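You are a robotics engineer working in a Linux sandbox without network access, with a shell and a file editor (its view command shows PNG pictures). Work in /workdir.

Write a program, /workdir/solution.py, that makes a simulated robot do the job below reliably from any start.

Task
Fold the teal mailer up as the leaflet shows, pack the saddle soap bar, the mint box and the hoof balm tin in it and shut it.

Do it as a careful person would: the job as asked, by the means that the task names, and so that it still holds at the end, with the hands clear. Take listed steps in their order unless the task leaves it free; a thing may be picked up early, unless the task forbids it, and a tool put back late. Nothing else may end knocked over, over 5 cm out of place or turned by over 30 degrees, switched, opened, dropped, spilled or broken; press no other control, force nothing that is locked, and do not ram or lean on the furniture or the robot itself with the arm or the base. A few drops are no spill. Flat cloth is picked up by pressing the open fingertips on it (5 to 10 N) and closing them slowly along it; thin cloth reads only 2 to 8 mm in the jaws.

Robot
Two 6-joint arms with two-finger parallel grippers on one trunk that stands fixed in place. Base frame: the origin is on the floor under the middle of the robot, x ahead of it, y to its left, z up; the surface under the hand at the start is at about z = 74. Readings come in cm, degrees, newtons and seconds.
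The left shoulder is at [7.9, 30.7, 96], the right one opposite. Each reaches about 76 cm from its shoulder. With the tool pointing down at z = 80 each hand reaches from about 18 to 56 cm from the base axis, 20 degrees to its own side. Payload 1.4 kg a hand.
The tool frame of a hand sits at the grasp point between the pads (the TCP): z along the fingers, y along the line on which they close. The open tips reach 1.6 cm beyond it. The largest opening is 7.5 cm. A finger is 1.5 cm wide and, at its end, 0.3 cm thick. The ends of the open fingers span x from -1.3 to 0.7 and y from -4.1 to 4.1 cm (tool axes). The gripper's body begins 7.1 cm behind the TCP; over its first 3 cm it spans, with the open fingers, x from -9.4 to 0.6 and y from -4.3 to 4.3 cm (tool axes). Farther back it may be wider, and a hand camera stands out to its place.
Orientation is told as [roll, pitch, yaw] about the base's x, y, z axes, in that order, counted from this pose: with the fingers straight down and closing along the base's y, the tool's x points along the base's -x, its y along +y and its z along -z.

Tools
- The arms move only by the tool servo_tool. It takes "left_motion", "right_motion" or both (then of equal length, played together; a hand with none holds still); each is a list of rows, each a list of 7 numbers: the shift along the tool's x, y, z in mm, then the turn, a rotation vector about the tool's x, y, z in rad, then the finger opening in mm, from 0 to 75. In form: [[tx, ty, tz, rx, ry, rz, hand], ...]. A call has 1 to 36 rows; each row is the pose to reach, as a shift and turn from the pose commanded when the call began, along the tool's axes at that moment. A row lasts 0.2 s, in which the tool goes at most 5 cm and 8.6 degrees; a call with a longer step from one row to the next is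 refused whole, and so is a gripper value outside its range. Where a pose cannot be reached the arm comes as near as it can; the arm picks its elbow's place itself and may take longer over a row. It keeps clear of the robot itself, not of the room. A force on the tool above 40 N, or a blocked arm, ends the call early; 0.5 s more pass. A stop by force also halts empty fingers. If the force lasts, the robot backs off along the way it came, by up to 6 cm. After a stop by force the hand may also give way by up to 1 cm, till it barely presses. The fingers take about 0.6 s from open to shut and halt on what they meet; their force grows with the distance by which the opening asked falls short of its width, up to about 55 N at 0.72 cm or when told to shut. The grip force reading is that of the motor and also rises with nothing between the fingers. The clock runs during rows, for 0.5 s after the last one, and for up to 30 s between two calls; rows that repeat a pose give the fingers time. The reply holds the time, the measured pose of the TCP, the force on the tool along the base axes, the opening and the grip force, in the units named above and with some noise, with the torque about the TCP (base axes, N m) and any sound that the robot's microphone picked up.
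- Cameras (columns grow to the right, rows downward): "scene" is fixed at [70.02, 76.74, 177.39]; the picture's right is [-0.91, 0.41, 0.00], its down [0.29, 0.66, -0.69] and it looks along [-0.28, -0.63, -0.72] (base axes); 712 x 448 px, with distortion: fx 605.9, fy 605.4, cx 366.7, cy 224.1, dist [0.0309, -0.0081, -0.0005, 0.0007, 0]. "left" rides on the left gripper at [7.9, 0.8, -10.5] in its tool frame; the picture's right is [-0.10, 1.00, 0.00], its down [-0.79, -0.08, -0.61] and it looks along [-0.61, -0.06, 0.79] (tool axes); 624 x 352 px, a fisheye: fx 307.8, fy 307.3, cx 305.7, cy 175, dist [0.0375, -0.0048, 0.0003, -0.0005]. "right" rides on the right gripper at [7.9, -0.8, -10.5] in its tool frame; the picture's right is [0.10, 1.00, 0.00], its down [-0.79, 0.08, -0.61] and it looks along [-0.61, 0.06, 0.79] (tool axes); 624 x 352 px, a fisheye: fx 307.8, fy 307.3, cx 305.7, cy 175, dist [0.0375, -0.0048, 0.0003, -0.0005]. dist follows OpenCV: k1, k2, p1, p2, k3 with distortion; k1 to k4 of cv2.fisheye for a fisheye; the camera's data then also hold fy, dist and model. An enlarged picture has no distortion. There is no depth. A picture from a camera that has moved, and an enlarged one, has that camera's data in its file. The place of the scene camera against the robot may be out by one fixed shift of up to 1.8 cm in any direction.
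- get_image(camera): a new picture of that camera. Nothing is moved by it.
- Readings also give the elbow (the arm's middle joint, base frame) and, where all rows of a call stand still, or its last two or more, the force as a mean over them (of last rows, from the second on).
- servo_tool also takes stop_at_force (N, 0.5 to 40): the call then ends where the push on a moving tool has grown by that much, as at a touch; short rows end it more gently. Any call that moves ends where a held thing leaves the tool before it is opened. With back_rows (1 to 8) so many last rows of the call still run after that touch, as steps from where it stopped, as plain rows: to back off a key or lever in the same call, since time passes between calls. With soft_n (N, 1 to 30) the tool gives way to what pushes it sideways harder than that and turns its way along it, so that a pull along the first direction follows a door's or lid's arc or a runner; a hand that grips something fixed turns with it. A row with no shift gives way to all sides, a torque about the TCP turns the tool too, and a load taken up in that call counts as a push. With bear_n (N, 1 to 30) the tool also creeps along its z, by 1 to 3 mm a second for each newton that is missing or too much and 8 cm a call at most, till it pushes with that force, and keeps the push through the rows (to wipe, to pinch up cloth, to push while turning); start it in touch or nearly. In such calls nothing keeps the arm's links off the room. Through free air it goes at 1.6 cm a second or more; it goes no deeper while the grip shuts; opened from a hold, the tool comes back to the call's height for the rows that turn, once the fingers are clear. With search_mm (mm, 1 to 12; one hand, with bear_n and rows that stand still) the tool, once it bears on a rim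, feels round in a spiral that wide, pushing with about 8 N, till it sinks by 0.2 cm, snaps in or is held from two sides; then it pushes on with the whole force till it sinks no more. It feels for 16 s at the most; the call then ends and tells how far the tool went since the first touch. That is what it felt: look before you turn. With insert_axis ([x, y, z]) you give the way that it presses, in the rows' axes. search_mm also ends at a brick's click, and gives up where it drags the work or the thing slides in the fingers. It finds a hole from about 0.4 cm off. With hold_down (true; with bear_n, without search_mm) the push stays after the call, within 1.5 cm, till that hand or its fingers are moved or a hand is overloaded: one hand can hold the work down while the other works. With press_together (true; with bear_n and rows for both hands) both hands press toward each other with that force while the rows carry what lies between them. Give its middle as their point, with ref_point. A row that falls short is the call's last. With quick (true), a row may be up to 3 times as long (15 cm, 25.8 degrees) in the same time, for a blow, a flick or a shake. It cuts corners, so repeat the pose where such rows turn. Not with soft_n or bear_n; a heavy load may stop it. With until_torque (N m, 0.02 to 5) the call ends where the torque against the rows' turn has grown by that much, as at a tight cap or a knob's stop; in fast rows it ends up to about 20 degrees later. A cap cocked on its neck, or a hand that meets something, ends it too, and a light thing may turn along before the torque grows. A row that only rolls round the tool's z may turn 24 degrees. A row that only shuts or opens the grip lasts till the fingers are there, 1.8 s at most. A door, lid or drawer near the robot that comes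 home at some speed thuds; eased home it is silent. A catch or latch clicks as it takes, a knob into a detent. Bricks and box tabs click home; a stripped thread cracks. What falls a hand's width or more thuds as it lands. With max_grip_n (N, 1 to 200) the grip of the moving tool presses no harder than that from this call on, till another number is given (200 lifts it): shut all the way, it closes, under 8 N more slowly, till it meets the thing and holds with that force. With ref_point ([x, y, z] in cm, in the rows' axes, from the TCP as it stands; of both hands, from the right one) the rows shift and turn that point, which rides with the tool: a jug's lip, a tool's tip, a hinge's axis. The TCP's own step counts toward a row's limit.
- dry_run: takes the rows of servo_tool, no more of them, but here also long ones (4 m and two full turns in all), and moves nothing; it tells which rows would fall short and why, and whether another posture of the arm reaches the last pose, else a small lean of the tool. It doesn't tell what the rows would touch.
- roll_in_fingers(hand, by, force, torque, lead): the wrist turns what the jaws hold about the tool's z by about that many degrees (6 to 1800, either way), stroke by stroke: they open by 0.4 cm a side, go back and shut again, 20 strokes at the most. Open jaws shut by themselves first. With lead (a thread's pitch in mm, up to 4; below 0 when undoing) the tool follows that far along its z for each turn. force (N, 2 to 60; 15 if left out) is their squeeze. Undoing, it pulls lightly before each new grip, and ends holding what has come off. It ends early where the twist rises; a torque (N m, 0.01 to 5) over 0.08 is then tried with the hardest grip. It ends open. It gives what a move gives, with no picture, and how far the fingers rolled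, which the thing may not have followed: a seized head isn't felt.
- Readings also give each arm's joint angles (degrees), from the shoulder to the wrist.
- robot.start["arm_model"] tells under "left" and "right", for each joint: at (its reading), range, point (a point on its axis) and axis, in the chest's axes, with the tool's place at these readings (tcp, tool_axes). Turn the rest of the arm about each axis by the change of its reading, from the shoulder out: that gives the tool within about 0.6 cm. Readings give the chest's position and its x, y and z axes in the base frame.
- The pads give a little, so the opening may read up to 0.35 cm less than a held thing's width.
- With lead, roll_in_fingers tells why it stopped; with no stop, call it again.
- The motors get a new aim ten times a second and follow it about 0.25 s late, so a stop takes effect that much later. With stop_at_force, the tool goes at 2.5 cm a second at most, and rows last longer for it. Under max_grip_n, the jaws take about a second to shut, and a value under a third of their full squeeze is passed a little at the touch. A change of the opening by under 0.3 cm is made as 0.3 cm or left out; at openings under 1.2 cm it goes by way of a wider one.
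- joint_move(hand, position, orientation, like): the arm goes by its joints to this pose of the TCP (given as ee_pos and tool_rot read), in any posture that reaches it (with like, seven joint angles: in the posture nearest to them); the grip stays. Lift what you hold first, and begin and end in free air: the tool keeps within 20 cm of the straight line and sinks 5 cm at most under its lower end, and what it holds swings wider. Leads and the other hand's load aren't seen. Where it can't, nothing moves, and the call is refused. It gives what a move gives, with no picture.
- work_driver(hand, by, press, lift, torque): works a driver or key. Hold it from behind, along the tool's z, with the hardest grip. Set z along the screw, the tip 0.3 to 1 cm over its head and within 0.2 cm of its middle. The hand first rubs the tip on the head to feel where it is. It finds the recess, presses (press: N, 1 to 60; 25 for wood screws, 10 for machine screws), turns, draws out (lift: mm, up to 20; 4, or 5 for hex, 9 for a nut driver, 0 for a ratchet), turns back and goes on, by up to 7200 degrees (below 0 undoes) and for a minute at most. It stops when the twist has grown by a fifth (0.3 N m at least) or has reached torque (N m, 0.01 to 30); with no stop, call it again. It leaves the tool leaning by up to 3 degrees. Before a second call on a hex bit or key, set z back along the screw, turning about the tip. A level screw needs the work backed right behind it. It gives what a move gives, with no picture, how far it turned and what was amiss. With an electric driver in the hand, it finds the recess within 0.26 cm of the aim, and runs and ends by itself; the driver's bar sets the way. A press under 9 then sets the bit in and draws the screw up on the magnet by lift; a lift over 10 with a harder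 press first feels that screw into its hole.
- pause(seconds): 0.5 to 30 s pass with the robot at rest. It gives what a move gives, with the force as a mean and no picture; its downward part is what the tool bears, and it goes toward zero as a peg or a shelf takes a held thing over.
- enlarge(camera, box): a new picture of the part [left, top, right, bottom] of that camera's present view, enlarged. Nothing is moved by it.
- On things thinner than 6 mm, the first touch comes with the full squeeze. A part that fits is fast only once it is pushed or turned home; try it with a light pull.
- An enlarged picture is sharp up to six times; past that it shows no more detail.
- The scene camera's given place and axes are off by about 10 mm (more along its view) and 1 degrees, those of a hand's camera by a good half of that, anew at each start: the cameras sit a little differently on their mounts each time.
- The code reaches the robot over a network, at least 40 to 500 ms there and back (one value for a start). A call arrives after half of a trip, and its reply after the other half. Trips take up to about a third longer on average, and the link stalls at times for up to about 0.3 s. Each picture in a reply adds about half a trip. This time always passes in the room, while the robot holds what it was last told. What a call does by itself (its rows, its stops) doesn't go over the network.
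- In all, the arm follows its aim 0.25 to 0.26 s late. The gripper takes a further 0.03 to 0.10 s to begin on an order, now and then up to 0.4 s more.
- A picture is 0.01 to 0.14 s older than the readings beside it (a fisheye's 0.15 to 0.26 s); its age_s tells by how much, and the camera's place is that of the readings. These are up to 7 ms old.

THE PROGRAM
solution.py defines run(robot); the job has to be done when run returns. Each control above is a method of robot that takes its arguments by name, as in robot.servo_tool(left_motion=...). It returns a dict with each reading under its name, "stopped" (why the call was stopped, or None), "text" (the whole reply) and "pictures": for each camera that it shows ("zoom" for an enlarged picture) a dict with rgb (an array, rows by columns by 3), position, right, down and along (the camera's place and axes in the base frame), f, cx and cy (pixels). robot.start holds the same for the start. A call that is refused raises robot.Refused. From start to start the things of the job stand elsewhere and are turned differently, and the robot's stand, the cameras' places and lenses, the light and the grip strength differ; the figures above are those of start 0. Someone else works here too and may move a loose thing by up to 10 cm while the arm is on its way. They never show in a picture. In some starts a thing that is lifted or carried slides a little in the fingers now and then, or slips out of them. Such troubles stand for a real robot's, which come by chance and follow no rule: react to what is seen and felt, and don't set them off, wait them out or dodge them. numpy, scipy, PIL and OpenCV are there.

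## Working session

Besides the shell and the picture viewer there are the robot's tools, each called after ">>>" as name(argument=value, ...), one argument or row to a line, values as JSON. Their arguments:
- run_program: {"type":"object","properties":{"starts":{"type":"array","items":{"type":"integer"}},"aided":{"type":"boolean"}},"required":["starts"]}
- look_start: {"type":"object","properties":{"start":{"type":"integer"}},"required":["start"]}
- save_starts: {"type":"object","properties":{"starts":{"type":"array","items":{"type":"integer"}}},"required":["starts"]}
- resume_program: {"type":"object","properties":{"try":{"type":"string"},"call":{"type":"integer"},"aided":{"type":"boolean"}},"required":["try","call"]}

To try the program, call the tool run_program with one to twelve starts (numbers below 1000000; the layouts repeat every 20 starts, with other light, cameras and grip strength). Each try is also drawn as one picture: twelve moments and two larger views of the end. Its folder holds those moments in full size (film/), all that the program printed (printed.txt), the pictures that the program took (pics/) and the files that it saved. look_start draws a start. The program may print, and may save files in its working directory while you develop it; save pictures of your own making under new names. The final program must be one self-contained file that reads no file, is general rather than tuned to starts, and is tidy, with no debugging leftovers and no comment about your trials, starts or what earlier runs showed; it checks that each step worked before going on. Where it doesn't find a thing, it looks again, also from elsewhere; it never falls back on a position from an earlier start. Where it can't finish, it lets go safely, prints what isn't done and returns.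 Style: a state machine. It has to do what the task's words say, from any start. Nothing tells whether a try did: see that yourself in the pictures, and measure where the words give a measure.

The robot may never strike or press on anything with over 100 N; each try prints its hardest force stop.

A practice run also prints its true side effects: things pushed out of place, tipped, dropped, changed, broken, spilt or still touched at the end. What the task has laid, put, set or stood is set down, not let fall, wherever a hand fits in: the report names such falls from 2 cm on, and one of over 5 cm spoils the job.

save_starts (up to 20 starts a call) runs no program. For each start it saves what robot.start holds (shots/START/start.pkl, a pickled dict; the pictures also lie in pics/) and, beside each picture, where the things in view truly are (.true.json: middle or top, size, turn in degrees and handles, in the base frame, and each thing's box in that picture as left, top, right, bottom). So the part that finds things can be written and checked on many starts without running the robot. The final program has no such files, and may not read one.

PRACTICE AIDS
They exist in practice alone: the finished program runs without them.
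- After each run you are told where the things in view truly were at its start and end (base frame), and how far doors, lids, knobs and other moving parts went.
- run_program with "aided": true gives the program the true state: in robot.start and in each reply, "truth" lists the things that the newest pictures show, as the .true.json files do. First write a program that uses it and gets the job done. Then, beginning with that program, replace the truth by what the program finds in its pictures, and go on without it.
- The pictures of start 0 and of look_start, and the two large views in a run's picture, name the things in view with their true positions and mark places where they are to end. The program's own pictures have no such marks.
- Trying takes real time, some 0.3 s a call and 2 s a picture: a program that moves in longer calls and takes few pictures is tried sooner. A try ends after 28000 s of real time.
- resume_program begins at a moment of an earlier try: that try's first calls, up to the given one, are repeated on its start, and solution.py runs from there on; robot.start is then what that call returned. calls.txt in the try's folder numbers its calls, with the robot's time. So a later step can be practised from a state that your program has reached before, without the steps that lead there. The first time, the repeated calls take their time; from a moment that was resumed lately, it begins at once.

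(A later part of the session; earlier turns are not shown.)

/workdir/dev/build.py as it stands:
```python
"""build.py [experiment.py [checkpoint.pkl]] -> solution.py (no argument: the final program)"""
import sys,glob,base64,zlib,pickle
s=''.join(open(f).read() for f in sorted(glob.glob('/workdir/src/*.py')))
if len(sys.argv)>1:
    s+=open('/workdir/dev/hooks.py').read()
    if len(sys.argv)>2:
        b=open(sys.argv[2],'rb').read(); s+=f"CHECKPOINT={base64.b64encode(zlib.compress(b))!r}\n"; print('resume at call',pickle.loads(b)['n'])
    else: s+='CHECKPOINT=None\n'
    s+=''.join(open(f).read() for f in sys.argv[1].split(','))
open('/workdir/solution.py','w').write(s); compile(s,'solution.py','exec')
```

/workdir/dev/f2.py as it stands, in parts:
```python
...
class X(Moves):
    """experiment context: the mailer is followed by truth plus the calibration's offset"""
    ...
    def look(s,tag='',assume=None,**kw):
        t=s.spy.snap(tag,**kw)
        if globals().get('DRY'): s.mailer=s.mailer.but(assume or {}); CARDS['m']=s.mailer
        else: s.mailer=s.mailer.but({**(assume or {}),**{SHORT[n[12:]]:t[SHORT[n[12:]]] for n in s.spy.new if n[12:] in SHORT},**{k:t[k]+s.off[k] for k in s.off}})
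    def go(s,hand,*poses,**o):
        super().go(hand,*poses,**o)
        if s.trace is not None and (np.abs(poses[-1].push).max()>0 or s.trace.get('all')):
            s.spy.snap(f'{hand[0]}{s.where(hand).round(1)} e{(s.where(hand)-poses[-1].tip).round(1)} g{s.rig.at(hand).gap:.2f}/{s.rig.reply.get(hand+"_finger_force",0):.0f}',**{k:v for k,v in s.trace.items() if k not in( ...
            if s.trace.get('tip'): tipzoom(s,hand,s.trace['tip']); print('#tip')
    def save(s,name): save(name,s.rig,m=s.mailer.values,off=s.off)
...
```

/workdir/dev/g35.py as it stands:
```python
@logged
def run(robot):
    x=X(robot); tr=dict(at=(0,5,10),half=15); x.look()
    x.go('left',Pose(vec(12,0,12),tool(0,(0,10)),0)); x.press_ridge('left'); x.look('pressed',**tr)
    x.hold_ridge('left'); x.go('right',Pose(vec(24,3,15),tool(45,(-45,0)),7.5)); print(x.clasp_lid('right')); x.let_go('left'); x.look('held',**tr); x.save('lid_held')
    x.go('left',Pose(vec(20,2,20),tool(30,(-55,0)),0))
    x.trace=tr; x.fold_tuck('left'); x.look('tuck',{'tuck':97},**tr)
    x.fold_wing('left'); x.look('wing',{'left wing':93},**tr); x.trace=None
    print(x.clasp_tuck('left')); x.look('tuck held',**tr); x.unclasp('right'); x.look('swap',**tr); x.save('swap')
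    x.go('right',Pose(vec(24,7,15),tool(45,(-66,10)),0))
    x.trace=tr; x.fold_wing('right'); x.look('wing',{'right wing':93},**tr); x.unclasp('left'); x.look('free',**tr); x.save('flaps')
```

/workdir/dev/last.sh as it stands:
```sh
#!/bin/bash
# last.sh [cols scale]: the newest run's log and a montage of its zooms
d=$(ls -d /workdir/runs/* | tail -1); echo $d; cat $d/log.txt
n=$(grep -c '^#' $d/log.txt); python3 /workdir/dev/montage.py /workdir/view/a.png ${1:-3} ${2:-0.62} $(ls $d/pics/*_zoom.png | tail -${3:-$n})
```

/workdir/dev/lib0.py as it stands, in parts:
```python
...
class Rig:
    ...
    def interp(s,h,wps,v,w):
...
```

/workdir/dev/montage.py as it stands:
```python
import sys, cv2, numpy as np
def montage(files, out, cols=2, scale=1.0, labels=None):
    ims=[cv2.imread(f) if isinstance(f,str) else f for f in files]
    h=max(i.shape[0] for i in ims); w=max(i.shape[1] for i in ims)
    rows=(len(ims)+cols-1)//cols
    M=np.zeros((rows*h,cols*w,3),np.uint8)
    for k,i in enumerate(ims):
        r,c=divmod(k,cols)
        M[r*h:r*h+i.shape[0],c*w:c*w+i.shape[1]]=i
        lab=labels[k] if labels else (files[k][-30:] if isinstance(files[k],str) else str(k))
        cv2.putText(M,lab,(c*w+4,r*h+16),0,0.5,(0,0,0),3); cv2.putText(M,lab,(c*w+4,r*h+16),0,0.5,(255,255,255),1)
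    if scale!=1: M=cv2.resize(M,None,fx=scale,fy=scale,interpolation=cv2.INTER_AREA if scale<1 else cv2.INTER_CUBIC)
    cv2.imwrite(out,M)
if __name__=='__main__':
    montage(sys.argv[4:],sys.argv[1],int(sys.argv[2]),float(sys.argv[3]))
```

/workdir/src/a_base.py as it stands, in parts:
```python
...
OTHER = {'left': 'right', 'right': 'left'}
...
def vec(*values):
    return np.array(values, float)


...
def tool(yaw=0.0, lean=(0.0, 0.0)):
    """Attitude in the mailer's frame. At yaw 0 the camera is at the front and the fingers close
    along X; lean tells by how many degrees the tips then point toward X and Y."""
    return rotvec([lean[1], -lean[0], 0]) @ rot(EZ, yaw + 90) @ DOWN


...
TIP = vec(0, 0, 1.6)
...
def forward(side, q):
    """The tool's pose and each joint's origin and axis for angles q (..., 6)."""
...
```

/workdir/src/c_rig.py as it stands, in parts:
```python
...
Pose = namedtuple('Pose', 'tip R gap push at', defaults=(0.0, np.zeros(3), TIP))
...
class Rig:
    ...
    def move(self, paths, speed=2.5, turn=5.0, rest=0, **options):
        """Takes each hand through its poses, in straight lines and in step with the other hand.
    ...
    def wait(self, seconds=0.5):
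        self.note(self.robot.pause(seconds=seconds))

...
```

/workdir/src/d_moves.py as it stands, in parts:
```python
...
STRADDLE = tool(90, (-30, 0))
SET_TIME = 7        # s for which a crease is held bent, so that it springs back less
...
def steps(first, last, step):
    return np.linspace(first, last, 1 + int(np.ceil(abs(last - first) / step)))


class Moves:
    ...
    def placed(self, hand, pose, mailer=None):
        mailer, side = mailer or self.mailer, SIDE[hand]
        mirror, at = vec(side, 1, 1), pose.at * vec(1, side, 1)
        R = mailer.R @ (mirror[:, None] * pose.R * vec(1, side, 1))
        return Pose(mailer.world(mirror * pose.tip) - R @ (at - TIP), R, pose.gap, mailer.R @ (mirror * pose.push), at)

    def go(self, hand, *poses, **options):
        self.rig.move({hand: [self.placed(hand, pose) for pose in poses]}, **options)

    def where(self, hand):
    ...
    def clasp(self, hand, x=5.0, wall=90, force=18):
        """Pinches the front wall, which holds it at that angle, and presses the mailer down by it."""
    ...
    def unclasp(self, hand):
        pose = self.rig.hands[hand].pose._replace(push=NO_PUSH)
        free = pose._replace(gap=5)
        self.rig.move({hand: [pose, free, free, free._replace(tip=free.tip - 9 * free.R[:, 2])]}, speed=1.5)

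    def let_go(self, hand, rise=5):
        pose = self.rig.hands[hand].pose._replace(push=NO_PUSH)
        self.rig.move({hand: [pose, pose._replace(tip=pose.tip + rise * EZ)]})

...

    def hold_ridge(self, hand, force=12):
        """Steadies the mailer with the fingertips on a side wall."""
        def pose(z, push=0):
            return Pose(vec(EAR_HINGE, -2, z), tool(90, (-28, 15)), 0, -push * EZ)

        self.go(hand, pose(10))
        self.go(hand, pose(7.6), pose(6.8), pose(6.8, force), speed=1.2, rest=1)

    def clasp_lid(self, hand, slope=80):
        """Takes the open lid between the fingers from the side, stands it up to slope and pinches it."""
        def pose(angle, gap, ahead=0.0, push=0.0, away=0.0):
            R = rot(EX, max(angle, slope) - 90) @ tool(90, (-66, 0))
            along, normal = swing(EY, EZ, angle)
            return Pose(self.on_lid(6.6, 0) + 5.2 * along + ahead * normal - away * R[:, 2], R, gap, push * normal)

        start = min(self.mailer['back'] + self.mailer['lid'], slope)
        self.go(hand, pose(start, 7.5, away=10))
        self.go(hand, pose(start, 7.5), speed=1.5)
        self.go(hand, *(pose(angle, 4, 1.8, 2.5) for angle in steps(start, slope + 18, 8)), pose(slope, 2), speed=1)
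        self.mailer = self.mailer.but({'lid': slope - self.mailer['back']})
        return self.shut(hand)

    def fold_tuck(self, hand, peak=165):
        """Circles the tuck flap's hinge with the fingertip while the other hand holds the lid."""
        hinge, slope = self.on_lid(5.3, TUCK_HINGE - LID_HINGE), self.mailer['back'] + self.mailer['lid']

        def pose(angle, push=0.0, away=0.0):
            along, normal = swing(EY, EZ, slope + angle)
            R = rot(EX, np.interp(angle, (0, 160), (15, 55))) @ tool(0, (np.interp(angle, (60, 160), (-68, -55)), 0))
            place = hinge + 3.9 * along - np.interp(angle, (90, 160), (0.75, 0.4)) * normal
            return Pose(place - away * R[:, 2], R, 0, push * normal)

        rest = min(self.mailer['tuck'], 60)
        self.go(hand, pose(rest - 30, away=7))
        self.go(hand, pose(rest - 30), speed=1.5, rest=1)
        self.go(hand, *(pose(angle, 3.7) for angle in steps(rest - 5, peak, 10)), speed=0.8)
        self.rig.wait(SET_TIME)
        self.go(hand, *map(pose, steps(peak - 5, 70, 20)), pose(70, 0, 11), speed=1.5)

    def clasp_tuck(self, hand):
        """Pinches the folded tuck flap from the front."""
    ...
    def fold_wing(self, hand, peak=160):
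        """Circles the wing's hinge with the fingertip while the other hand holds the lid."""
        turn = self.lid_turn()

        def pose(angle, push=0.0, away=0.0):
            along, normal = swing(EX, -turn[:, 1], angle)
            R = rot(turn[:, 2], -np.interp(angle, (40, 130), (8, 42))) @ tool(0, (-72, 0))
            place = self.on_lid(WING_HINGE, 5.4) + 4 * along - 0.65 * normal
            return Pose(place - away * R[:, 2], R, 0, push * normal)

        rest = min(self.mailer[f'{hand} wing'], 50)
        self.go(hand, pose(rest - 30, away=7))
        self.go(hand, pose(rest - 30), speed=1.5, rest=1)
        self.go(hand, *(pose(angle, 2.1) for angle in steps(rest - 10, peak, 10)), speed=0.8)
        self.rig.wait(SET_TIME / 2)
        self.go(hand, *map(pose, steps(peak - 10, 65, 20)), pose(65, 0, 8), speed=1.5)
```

View /workdir/runs/065_start7/film.png

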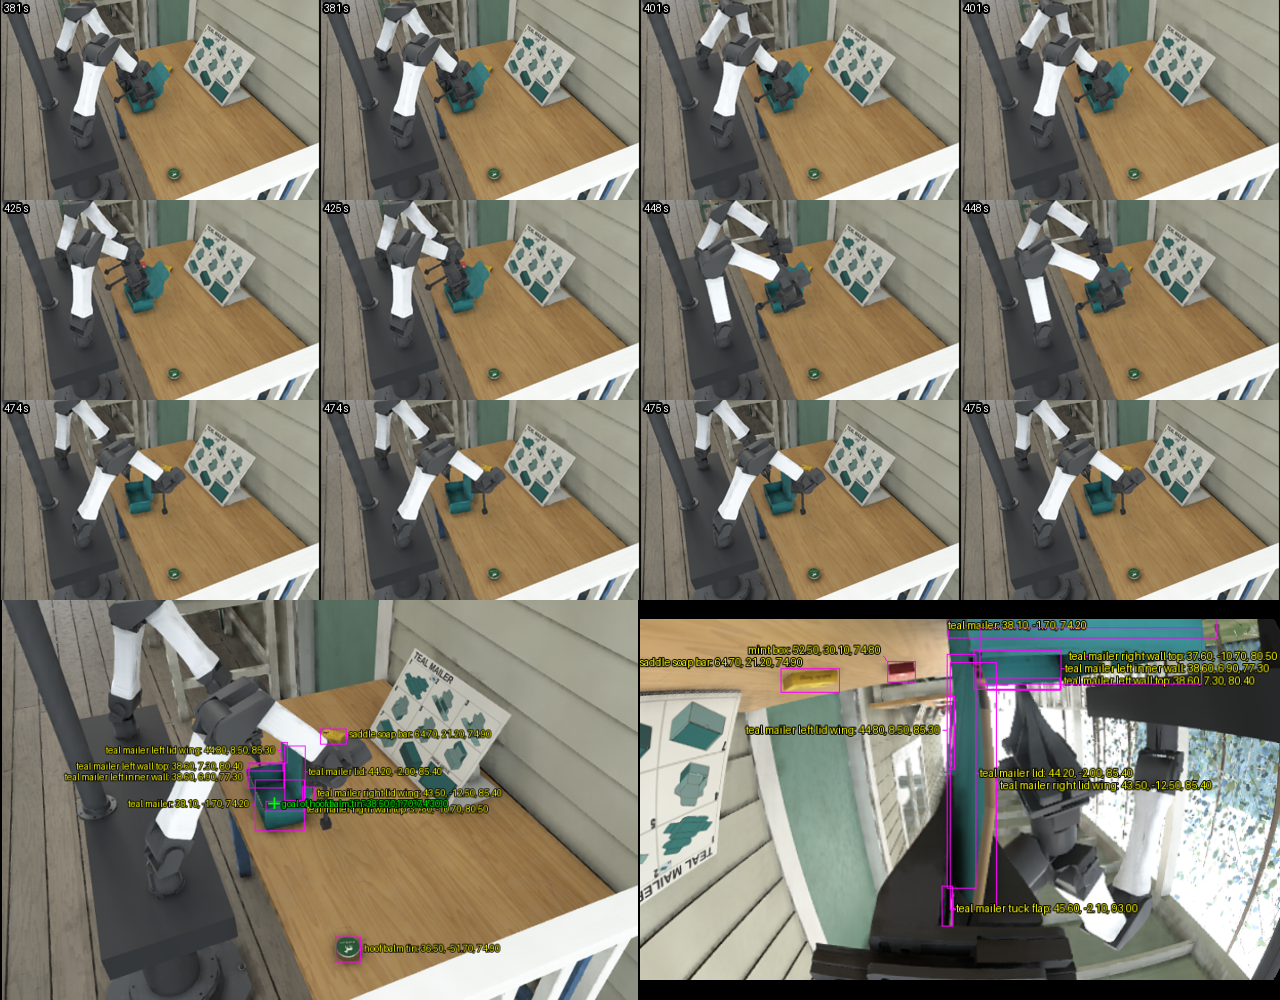

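```bash
cd /workdir
python3 - <<'E'
s=open('src/d_moves.py').read()
i=s.index("    def hold_ridge("); j=s.index("    def clasp_lid(")
s=s[:i]+s[j:]
open('src/d_moves.py','w').write(s)
s=open('dev/g35.py').read()
s=s.replace("x.hold_ridge('left');","x.save('pressed'); x.go('left',Pose(vec(10,-5,12),STRADDLE,5.5)); x.clasp('left',4.0);").replace("x.let_go('left')","x.unclasp('left')")
open('dev/g35.py','w').write(s)
E
python3 dev/build.py dev/f2.py,dev/g35.py runs/064_start7/ck_box.pkl && CARDS='lid,tuck,right wing,left wing,back,right top,left top,right outer,left outer' python3 dev/dry.py
```

```text
resume at call 195
time 113
okclasp_lid:901 card 0.1@1/15 rfinger/right wing
clasp_tuck:932 card 0.2@8/9 lfinger/tuck
shut:620 card 0.3@0/4 lfinger/tuck
unclasp:655 card 0.1@0/10 rfinger/right wing
unclasp:655 card 0.3@0/10 lfinger/tuck
```

>>> resume_program(
  try="064_start7",
  call=195,
  aided=true,
)

```text
start 7: the program ran to its end; ended at 570 s after 49 calls; force stops 0; side effects: none; picture: runs/066_start7/film.png
truly, at the start (base frame, cm): teal mailer middle [38.3, -1.0, 74.1], turned -90.0 degrees; saddle soap bar middle [64.7, 21.2, 74.9], turned -48.0 degrees; teal mailer inside top [38.7, -1.0, 74.3], turned -90.0 degrees; mint box middle [52.5, 30.1, 74.8], turned 78.0 degrees; hoof balm tin middle [36.5, -51.7, 74.9], turned 162.0 degrees; teal mailer right front ear middle [30.0, -12.2, 74.1], turned to -0.0 degrees (shut 90.0, open 0.0); teal mailer right outer wall middle [38.2, -13.5, 74.1], turned to -0.0 degrees (shut 90.0, open 0.0); teal mailer right wall top middle [38.2, -17.0, 74.1], turned to -0.0 degrees (shut 90.0, open 0.0); teal mailer left front ear middle [30.2, 10.3, 74.1], turned to -0.0 degrees (shut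 90.0, open 0.0); teal mailer front wall middle [30.0, -1.0, 74.1], turned to 0.0 degrees (shut 90.0, open 0.0); teal mailer right inner wall middle [38.2, -20.4, 74.1], turned to -0.0 degrees (shut 90.0, open 0.0); teal mailer left outer wall middle [38.3, 11.5, 74.1], turned to -0.0 degrees (shut 90.0, open 0.0); teal mailer left wall top middle [38.3, 15.0, 74.1], turned to -0.0 degrees (shut 90.0, open 0.0); teal mailer left inner wall middle [38.4, 18.4, 74.1], turned to -0.0 degrees (shut 90.0, open 0.0); teal mailer right back ear middle [46.4, -12.3, 74.1], turned to 0.0 degrees (shut 90.0, open 0.0); teal mailer left back ear middle [46.5, 10.2, 74.1], turned to 0.0 degrees (shut 90.0, open 0.0)
truly, at the end (base frame, cm): teal mailer middle [40.0, -1.3, 74.1], turned -93.0 degrees; saddle soap bar middle [64.7, 21.2, 74.9], turned -48.0 degrees; teal mailer inside top [40.4, -1.3, 74.3], turned -93.0 degrees; mint box middle [52.5, 30.1, 74.8], turned 78.0 degrees; hoof balm tin middle [36.5, -51.7, 74.9], turned 162.0 degrees; teal mailer tuck flap middle [46.7, -1.7, 92.8], turned to 30.7 degrees (shut 90.0, open 0.0); teal mailer left lid wing middle [44.6, 7.1, 85.8], turned to 77.9 degrees (shut 90.0, open 0.0); teal mailer right lid wing middle [43.7, -10.0, 85.8], turned to 83.8 degrees (shut 90.0, open 0.0); teal mailer right wall top middle [39.5, -10.3, 80.5], turned to 80.9 degrees (shut 90.0, open 0.0); teal mailer right outer wall middle [39.5, -10.7, 77.3], turned to 89.6 degrees (shut 90.0, open 0.0); teal mailer right inner wall middle [39.6, -10.0, 77.5], turned to 98.3 degrees (shut 90.0, open 0.0); teal mailer lid middle [46.3, -1.6, 85.3], turned to -14.9 degrees (shut 90.0, open 0.0); teal mailer right back ear middle [42.4, -10.5,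 77.1], turned to 89.5 degrees (shut 90.0, open 0.0); teal mailer left wall top middle [40.5, 7.7, 80.4], turned to 94.7 degrees (shut 90.0, open 0.0); teal mailer left outer wall middle [40.5, 8.0, 77.3], turned to 89.6 degrees (shut 90.0, open 0.0); teal mailer left inner wall middle [40.5, 7.3, 77.3], turned to 84.6 degrees (shut 90.0, open 0.0)
truly, parts that move: teal mailer right front ear turns from 90 (shut) to 0 (open) degrees: -0 at the start, -0 to -0 on the way, -0 at the end; teal mailer right outer wall turns from 90 (shut) to 0 (open) degrees: -0 at the start, -0 to 89.6 on the way, 89.6 at the end; teal mailer right wall top turns from 90 (shut) to 0 (open) degrees: -0 at the start, -0 to 80.9 on the way, 80.9 at the end; teal mailer left front ear turns from 90 (shut) to 0 (open) degrees: -0 at the start, -0 to -0 on the way, -0 at the end; teal mailer front wall turns from 90 (shut) to 0 (open) degrees: 0 at the start, 0 to 90.4 on the way, 90.3 at the end; teal mailer right inner wall turns from 90 (shut) to 0 (open) degrees: -0 at the start, -0 to 98.4 on the way, 98.3 at the end; teal mailer left outer wall turns from 90 (shut) to 0 (open) degrees: -0 at the start, -0 to 89.7 on the way, 89.6 at the end; teal mailer left wall top turns from 90 (shut) to 0 (open) degrees: -0 at the start, -0 to 94.8 on the way, 94.7 at the end
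```

```bash
cd /workdir && dev/last.sh 4 0.52
```

```text
/workdir/runs/066_start7
#196 t444  M(38.9,-0.9,-94) tilt0 front=90 back~89 lid~-41 lfe~90 lbe=90 lo=90 lt=77 li=102 rfe~90 rbe=89 rw=12 ro=90 rt=81 ri=98 ? back,lid,tuck
   ! 199 None ['heard: click']
#201 t455 pressed M(38.9,-0.9,-94) tilt0 front=90 back=89 lid=-41 lfe~90 lbe=89 lo=90 lt=95 li=84 rfe~90 rbe~89 rw=12 ro~90 rt=81 ri~98 ? 
saved pressed call 201
0.21
#213 t486 held M(39.1,-1.1,-94) tilt0 front~90 back~89 lid=-11 tuck=-1 lfe~90 lbe~89 lo=90 lt=95 li=84 rfe~90 rbe=90 rw=4 ro=90 rt=81 ri=98 ? front,back
saved lid_held call 213
#218 t499 l[ 6.   8.2 15.7] e[0.7 3.1 2.8] g0.00/39 M(38.1,-1.0,-93) tilt0 front~90 back=91 lid=-12 tuck=31 lfe~90 lbe=90 lo~90 lt=95 li~84 rfe~90 rbe=90 rw=4 ro=90 rt=81 ri=98 ? front
#221 t512 tuck M(38.4,-0.8,-93) tilt1 front=90 back=91 lid=-12 tuck=31 lfe~90 lbe~90 lo~90 lt=95 li~84 rfe~90 rbe=90 rw=4 ro=90 rt=81 ri=98 ? 
#225 t521 l[ 5.4  4.7 12. ] e[ 0.7  0.4 -0.2] g0.00/39 M(39.3,-1.5,-94) tilt0 front~90 back~91 lid=-10 tuck=31 lfe~90 lbe=90 lw=135 lo=90 lt=95 li=85 rfe~90 rbe=90 rw=4 ro~90 rt=81 ri=98 ? front,back
#228 t530 wing M(39.3,-1.5,-94) tilt0 front~90 back=91 lid=-10 tuck=31 lfe~90 lbe~90 lw=78 lo=90 lt=95 li~85 rfe~90 rbe=90 rw=4 ro=90 rt=81 ri=98 ? front
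0.21
#232 t541 tuck held M(39.4,-1.5,-94) tilt0 front=90 back=91 lid=-10 tuck=30 lfe~90 lbe~90 lw=78 lo~90 lt=95 li~85 rfe~90 rbe=90 rw=4 ro=90 rt=81 ri=98 ? 
#234 t545 swap M(39.5,-1.5,-94) tilt0 front~90 back=91 lid=-10 tuck=30 lfe~90 lbe=90 lw=78 lo~90 lt=95 li~85 rfe~90 rbe=90 rw=10 ro=90 rt=81 ri=98 ? front
saved swap call 234
#239 t557 r[ 5.   4.5 12.3] e[0.4 0.4 0.2] g0.00/37 M(39.8,-1.2,-93) tilt1 front=90 back=91 lid=-12 tuck=33 lfe~90 lbe~90 lw=78 lo~90 lt=95 li~85 rfe~90 rbe=90 rw=145 ro=90 rt=81 ri=98 ? 
#242 t566 wing M(40.0,-1.3,-93) tilt1 front~90 back=91 lid=-11 tuck=32 lfe~90 lbe=90 lw=78 lo~90 lt=95 li~85 rfe~90 rbe=90 rw=84 ro=90 rt=81 ri=98 ? front
#244 t569 free M(40.0,-1.3,-93) tilt0 front~90 back~91 lid=-15 tuck=31 lfe~90 lbe=90 lw=78 lo=90 lt=95 li~85 rfe~90 rbe=90 rw=84 ro=90 rt=81 ri=98 ? front,back
saved flaps call 244
```

View /workdir/view/a.png

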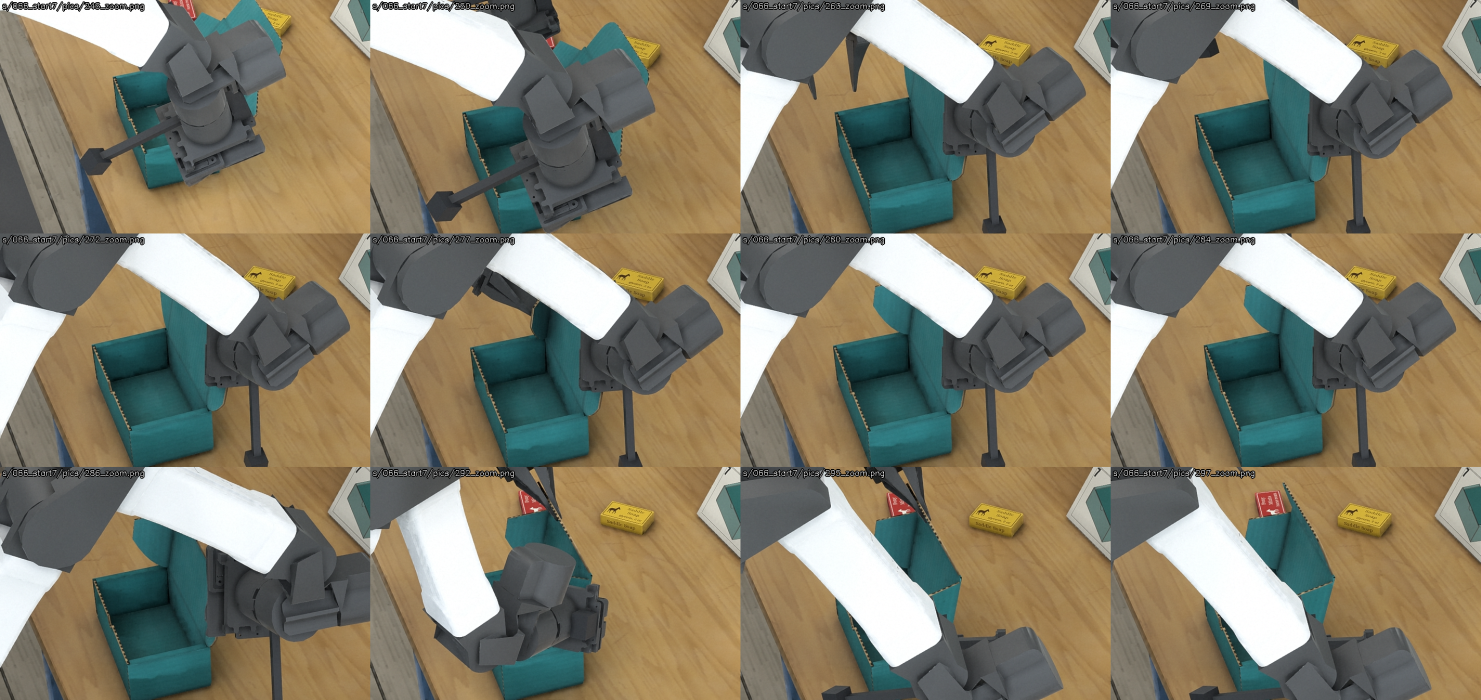

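```bash
cd /workdir
python3 - <<'E'
s=open('src/d_moves.py').read()
s=s.replace('''    def go(self, hand, *poses, **options):
        self.rig.move({hand: [self.placed(hand, pose) for pose in poses]}, **options)
''','''    def go(self, hand, *poses, brace=False, **options):
        """With brace, the other hand, which holds the card, pushes back as hard as this one pushes."""
        paths = {hand: [self.placed(hand, pose) for pose in poses]}
        if brace:
            held = self.rig.hands[OTHER[hand]].pose
            paths[OTHER[hand]] = [held._replace(push=-pose.push, at=TIP + held.R.T @ (pose.tip - held.tip))
                                  for pose in paths[hand]]
        self.rig.move(paths, **options)
''')
s=s.replace('''            place = hinge + 3.9 * along - np.interp(angle, (90, 160), (0.75, 0.4)) * normal''','''            place = hinge + 4.4 * along - np.interp(angle, (90, 160), (0.75, 0.4)) * normal''')
s=s.replace('''        self.go(hand, *(pose(angle, 3.7) for angle in steps(rest - 5, peak, 10)), speed=0.8)
        self.rig.wait(SET_TIME)
        self.go(hand, *map(pose, steps(peak - 5, 70, 20)), pose(70, 0, 11), speed=1.5)''','''        self.go(hand, *(pose(angle, 3.6) for angle in steps(rest - 5, peak, 10)), speed=0.8, brace=True)
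        self.rig.wait(SET_TIME)
        self.go(hand, *map(pose, steps(peak - 5, 70, 20)), pose(70, 0, 11), speed=1.5, brace=True)''')
s=s.replace('''        self.go(hand, *(pose(angle, 2.1) for angle in steps(rest - 10, peak, 10)), speed=0.8)
        self.rig.wait(SET_TIME / 2)
        self.go(hand, *map(pose, steps(peak - 10, 65, 20)), pose(65, 0, 8), speed=1.5)''','''        self.go(hand, *(pose(angle, 2.4) for angle in steps(rest - 10, peak, 10)), speed=0.8, brace=True)
        self.rig.wait(SET_TIME / 2)
        self.go(hand, *map(pose, steps(peak - 10, 65, 20)), pose(65, 0, 8), speed=1.5, brace=True)''')
open('src/d_moves.py','w').write(s)
E
cat > dev/g36.py <<'E'
@logged
def run(robot):
    x=X(robot); tr=dict(at=(0,5,10),half=15); x.look()
    x.go('left',Pose(vec(20,2,20),tool(30,(-55,0)),0))
    x.trace=tr; x.fold_tuck('left'); x.look('tuck',{'tuck':97},**tr)
    x.fold_wing('left'); x.look('wing',{'left wing':93},**tr); x.trace=None
    print(x.clasp_tuck('left')); x.look('tuck held',**tr); x.unclasp('right'); x.look('swap',**tr); x.save('swap')
    x.go('right',Pose(vec(24,7,15),tool(45,(-66,10)),0))
    x.trace=tr; x.fold_wing('right'); x.look('wing',{'right wing':93},**tr); x.unclasp('left'); x.look('free',**tr); x.save('flaps')
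E
python3 dev/build.py dev/f2.py,dev/g36.py runs/066_start7/ck_lid_held.pkl && CARDS='lid,tuck,right wing,left wing,back,right top,left top,right outer,left outer' python3 dev/dry.py
```

```text
resume at call 213
time 75
okfold_tuck:924 card 0.1@0/21 rfinger/right wing
fold_tuck:926 card 0.1@0/20 rfinger/right wing
fold_wing:954 card 0.1@0/19 rfinger/right wing
fold_wing:956 card 0.1@0/16 rfinger/right wing
clasp_tuck:938 card 0.3@8/9 lfinger/tuck
shut:626 card 0.3@0/4 lfinger/tuck
unclasp:661 card 0.1@0/10 rfinger/right wing
fold_wing:954 card 0.3@0/19 lfinger/tuck
fold_wing:956 card 0.3@0/16 lfinger/tuck
unclasp:661 card 0.3@0/10 lfinger/tuck
```

>>> resume_program(
  try="066_start7",
  call=213,
  aided=true,
)

```text
start 7: the program ran to its end; ended at 570 s after 32 calls; force stops 0; side effects: none; picture: runs/067_start7/film.png
truly, at the start (base frame, cm): teal mailer middle [38.3, -1.0, 74.1], turned -90.0 degrees; saddle soap bar middle [64.7, 21.2, 74.9], turned -48.0 degrees; teal mailer inside top [38.7, -1.0, 74.3], turned -90.0 degrees; mint box middle [52.5, 30.1, 74.8], turned 78.0 degrees; hoof balm tin middle [36.5, -51.7, 74.9], turned 162.0 degrees; teal mailer right front ear middle [30.0, -12.2, 74.1], turned to -0.0 degrees (shut 90.0, open 0.0); teal mailer right outer wall middle [38.2, -13.5, 74.1], turned to -0.0 degrees (shut 90.0, open 0.0); teal mailer right wall top middle [38.2, -17.0, 74.1], turned to -0.0 degrees (shut 90.0, open 0.0); teal mailer left front ear middle [30.2, 10.3, 74.1], turned to -0.0 degrees (shut 90.0, open 0.0); teal mailer front wall middle [30.0, -1.0, 74.1], turned to 0.0 degrees (shut 90.0, open 0.0); teal mailer right inner wall middle [38.2, -20.4, 74.1], turned to -0.0 degrees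 (shut 90.0, open 0.0); teal mailer left outer wall middle [38.3, 11.5, 74.1], turned to -0.0 degrees (shut 90.0, open 0.0); teal mailer left wall top middle [38.3, 15.0, 74.1], turned to -0.0 degrees (shut 90.0, open 0.0); teal mailer left inner wall middle [38.4, 18.4, 74.1], turned to -0.0 degrees (shut 90.0, open 0.0); teal mailer right back ear middle [46.4, -12.3, 74.1], turned to 0.0 degrees (shut 90.0, open 0.0); teal mailer left back ear middle [46.5, 10.2, 74.1], turned to 0.0 degrees (shut 90.0, open 0.0)
truly, at the end (base frame, cm): teal mailer middle [39.1, -1.8, 74.1], turned -93.0 degrees; saddle soap bar middle [64.7, 21.2, 74.9], turned -48.0 degrees; teal mailer inside top [39.5, -1.8, 74.3], turned -93.0 degrees; mint box middle [52.5, 30.1, 74.8], turned 78.0 degrees; hoof balm tin middle [36.5, -51.7, 74.9], turned 162.0 degrees; teal mailer right lid wing middle [44.6, -12.6, 85.3], turned to 4.8 degrees (shut 90.0, open 0.0); teal mailer tuck flap middle [45.8, -2.2, 92.8], turned to 31.5 degrees (shut 90.0, open 0.0); teal mailer left lid wing middle [45.3, 8.3, 85.4], turned to 17.2 degrees (shut 90.0, open 0.0); teal mailer right wall top middle [38.5, -10.8, 80.5], turned to 81.0 degrees (shut 90.0, open 0.0); teal mailer right outer wall middle [38.5, -11.1, 77.3], turned to 89.6 degrees (shut 90.0, open 0.0); teal mailer right inner wall middle [38.5, -10.4, 77.5], turned to 98.3 degrees (shut 90.0, open 0.0); teal mailer right back ear middle [41.4, -10.9, 77.1], turned to 89.5 degrees (shut 90.0, open 0.0); teal mailer lid middle [45.4, -2.1, 85.3], turned to -15.1 degrees (shut 90.0, open 0.0); teal mailer left wall top middle [39.6, 7.2, 80.4], turned to 94.7 degrees (shut 90.0, open 0.0); teal mailer left outer wall middle [39.6,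 7.6, 77.3], turned to 89.6 degrees (shut 90.0, open 0.0); teal mailer left inner wall middle [39.6, 6.9, 77.3], turned to 84.6 degrees (shut 90.0, open 0.0)
truly, parts that move: teal mailer right front ear turns from 90 (shut) to 0 (open) degrees: -0 at the start, -0 to -0 on the way, -0 at the end; teal mailer right outer wall turns from 90 (shut) to 0 (open) degrees: -0 at the start, -0 to 89.6 on the way, 89.6 at the end; teal mailer right wall top turns from 90 (shut) to 0 (open) degrees: -0 at the start, -0 to 81 on the way, 81 at the end; teal mailer left front ear turns from 90 (shut) to 0 (open) degrees: -0 at the start, -0 to -0 on the way, -0 at the end; teal mailer front wall turns from 90 (shut) to 0 (open) degrees: 0 at the start, 0 to 90.4 on the way, 90.3 at the end; teal mailer right inner wall turns from 90 (shut) to 0 (open) degrees: -0 at the start, -0 to 98.4 on the way, 98.3 at the end; teal mailer left outer wall turns from 90 (shut) to 0 (open) degrees: -0 at the start, -0 to 89.7 on the way, 89.6 at the end; teal mailer left wall top turns from 90 (shut) to 0 (open) degrees: -0 at the start, -0 to 94.8 on the way, 94.7 at the end
```

```bash
cd /workdir && dev/last.sh 4 0.52
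```

```text
/workdir/runs/067_start7
#214 t486  M(39.1,-1.1,-94) tilt0 front~90 back~89 lid=-11 tuck=-1 lfe~90 lbe~89 lo=90 lt=95 li=84 rfe~90 rbe=90 rw=4 ro=90 rt=81 ri=98 ? front,back
#219 t500 l[ 5.9  8.2 15.8] e[0.6 3.3 3.3] g0.00/39 M(37.9,-1.5,-93) tilt1 front~90 back=91 lid=-14 tuck=33 lfe~90 lbe=90 lo~90 lt=95 li~84 rfe~90 rbe=90 rw=3 ro=90 rt=81 ri=98 ? front
#222 t512 tuck M(38.3,-1.1,-92) tilt2 front=90 back=91 lid=-13 tuck=33 lfe~90 lbe~90 lo~90 lt=95 li~84 rfe~90 rbe=90 rw=4 ro=90 rt=81 ri=98 ? 
#226 t522 l[ 5.2  5.2 12.5] e[0.6 0.9 0.3] g0.00/39 M(38.6,-1.2,-93) tilt1 front~90 back~91 lid=-12 tuck=33 lfe~90 lbe=90 lw=10 lo=90 lt=95 li=85 rfe~90 rbe=90 rw=3 ro~90 rt=81 ri=98 ? front,back
#229 t530 wing M(38.7,-1.2,-93) tilt1 front~90 back=91 lid=-12 tuck=33 lfe~90 lbe~90 lw=17 lo=90 lt=95 li~85 rfe~90 rbe=90 rw=4 ro=90 rt=81 ri=98 ? front
0.21
#233 t542 tuck held M(39.1,-1.3,-93) tilt1 front=90 back=91 lid=-12 tuck=31 lfe~90 lbe~90 lw=17 lo~90 lt=95 li~85 rfe~90 rbe=90 rw=3 ro=90 rt=81 ri=98 ? 
#235 t545 swap M(39.3,-1.1,-93) tilt1 front~90 back=91 lid=-12 tuck=32 lfe~90 lbe=90 lw=17 lo~90 lt=95 li~85 rfe~90 rbe=90 rw=10 ro=90 rt=81 ri=98 ? front
saved swap call 235
#240 t557 r[ 5.1  5.  12.3] e[0.4 0.8 0.2] g0.00/37 M(39.0,-2.1,-94) tilt2 front=90 back=91 lid=-12 tuck=31 lfe~90 lbe~90 lw=17 lo~90 lt=95 li~85 rfe~90 rbe=90 rw=-5 ro=90 rt=81 ri=98 ? 
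#243 t566 wing M(39.2,-1.8,-94) tilt2 front~90 back=91 lid=-12 tuck=31 lfe~90 lbe=90 lw=17 lo~90 lt=95 li~85 rfe~90 rbe=90 rw=5 ro=90 rt=81 ri=98 ? front
#245 t569 free M(39.1,-1.8,-93) tilt0 front~90 back~91 lid=-15 tuck=32 lfe~90 lbe=90 lw=17 lo=90 lt=95 li~85 rfe~90 rbe=90 rw=5 ro=90 rt=81 ri=98 ? front,back
saved flaps call 245
```

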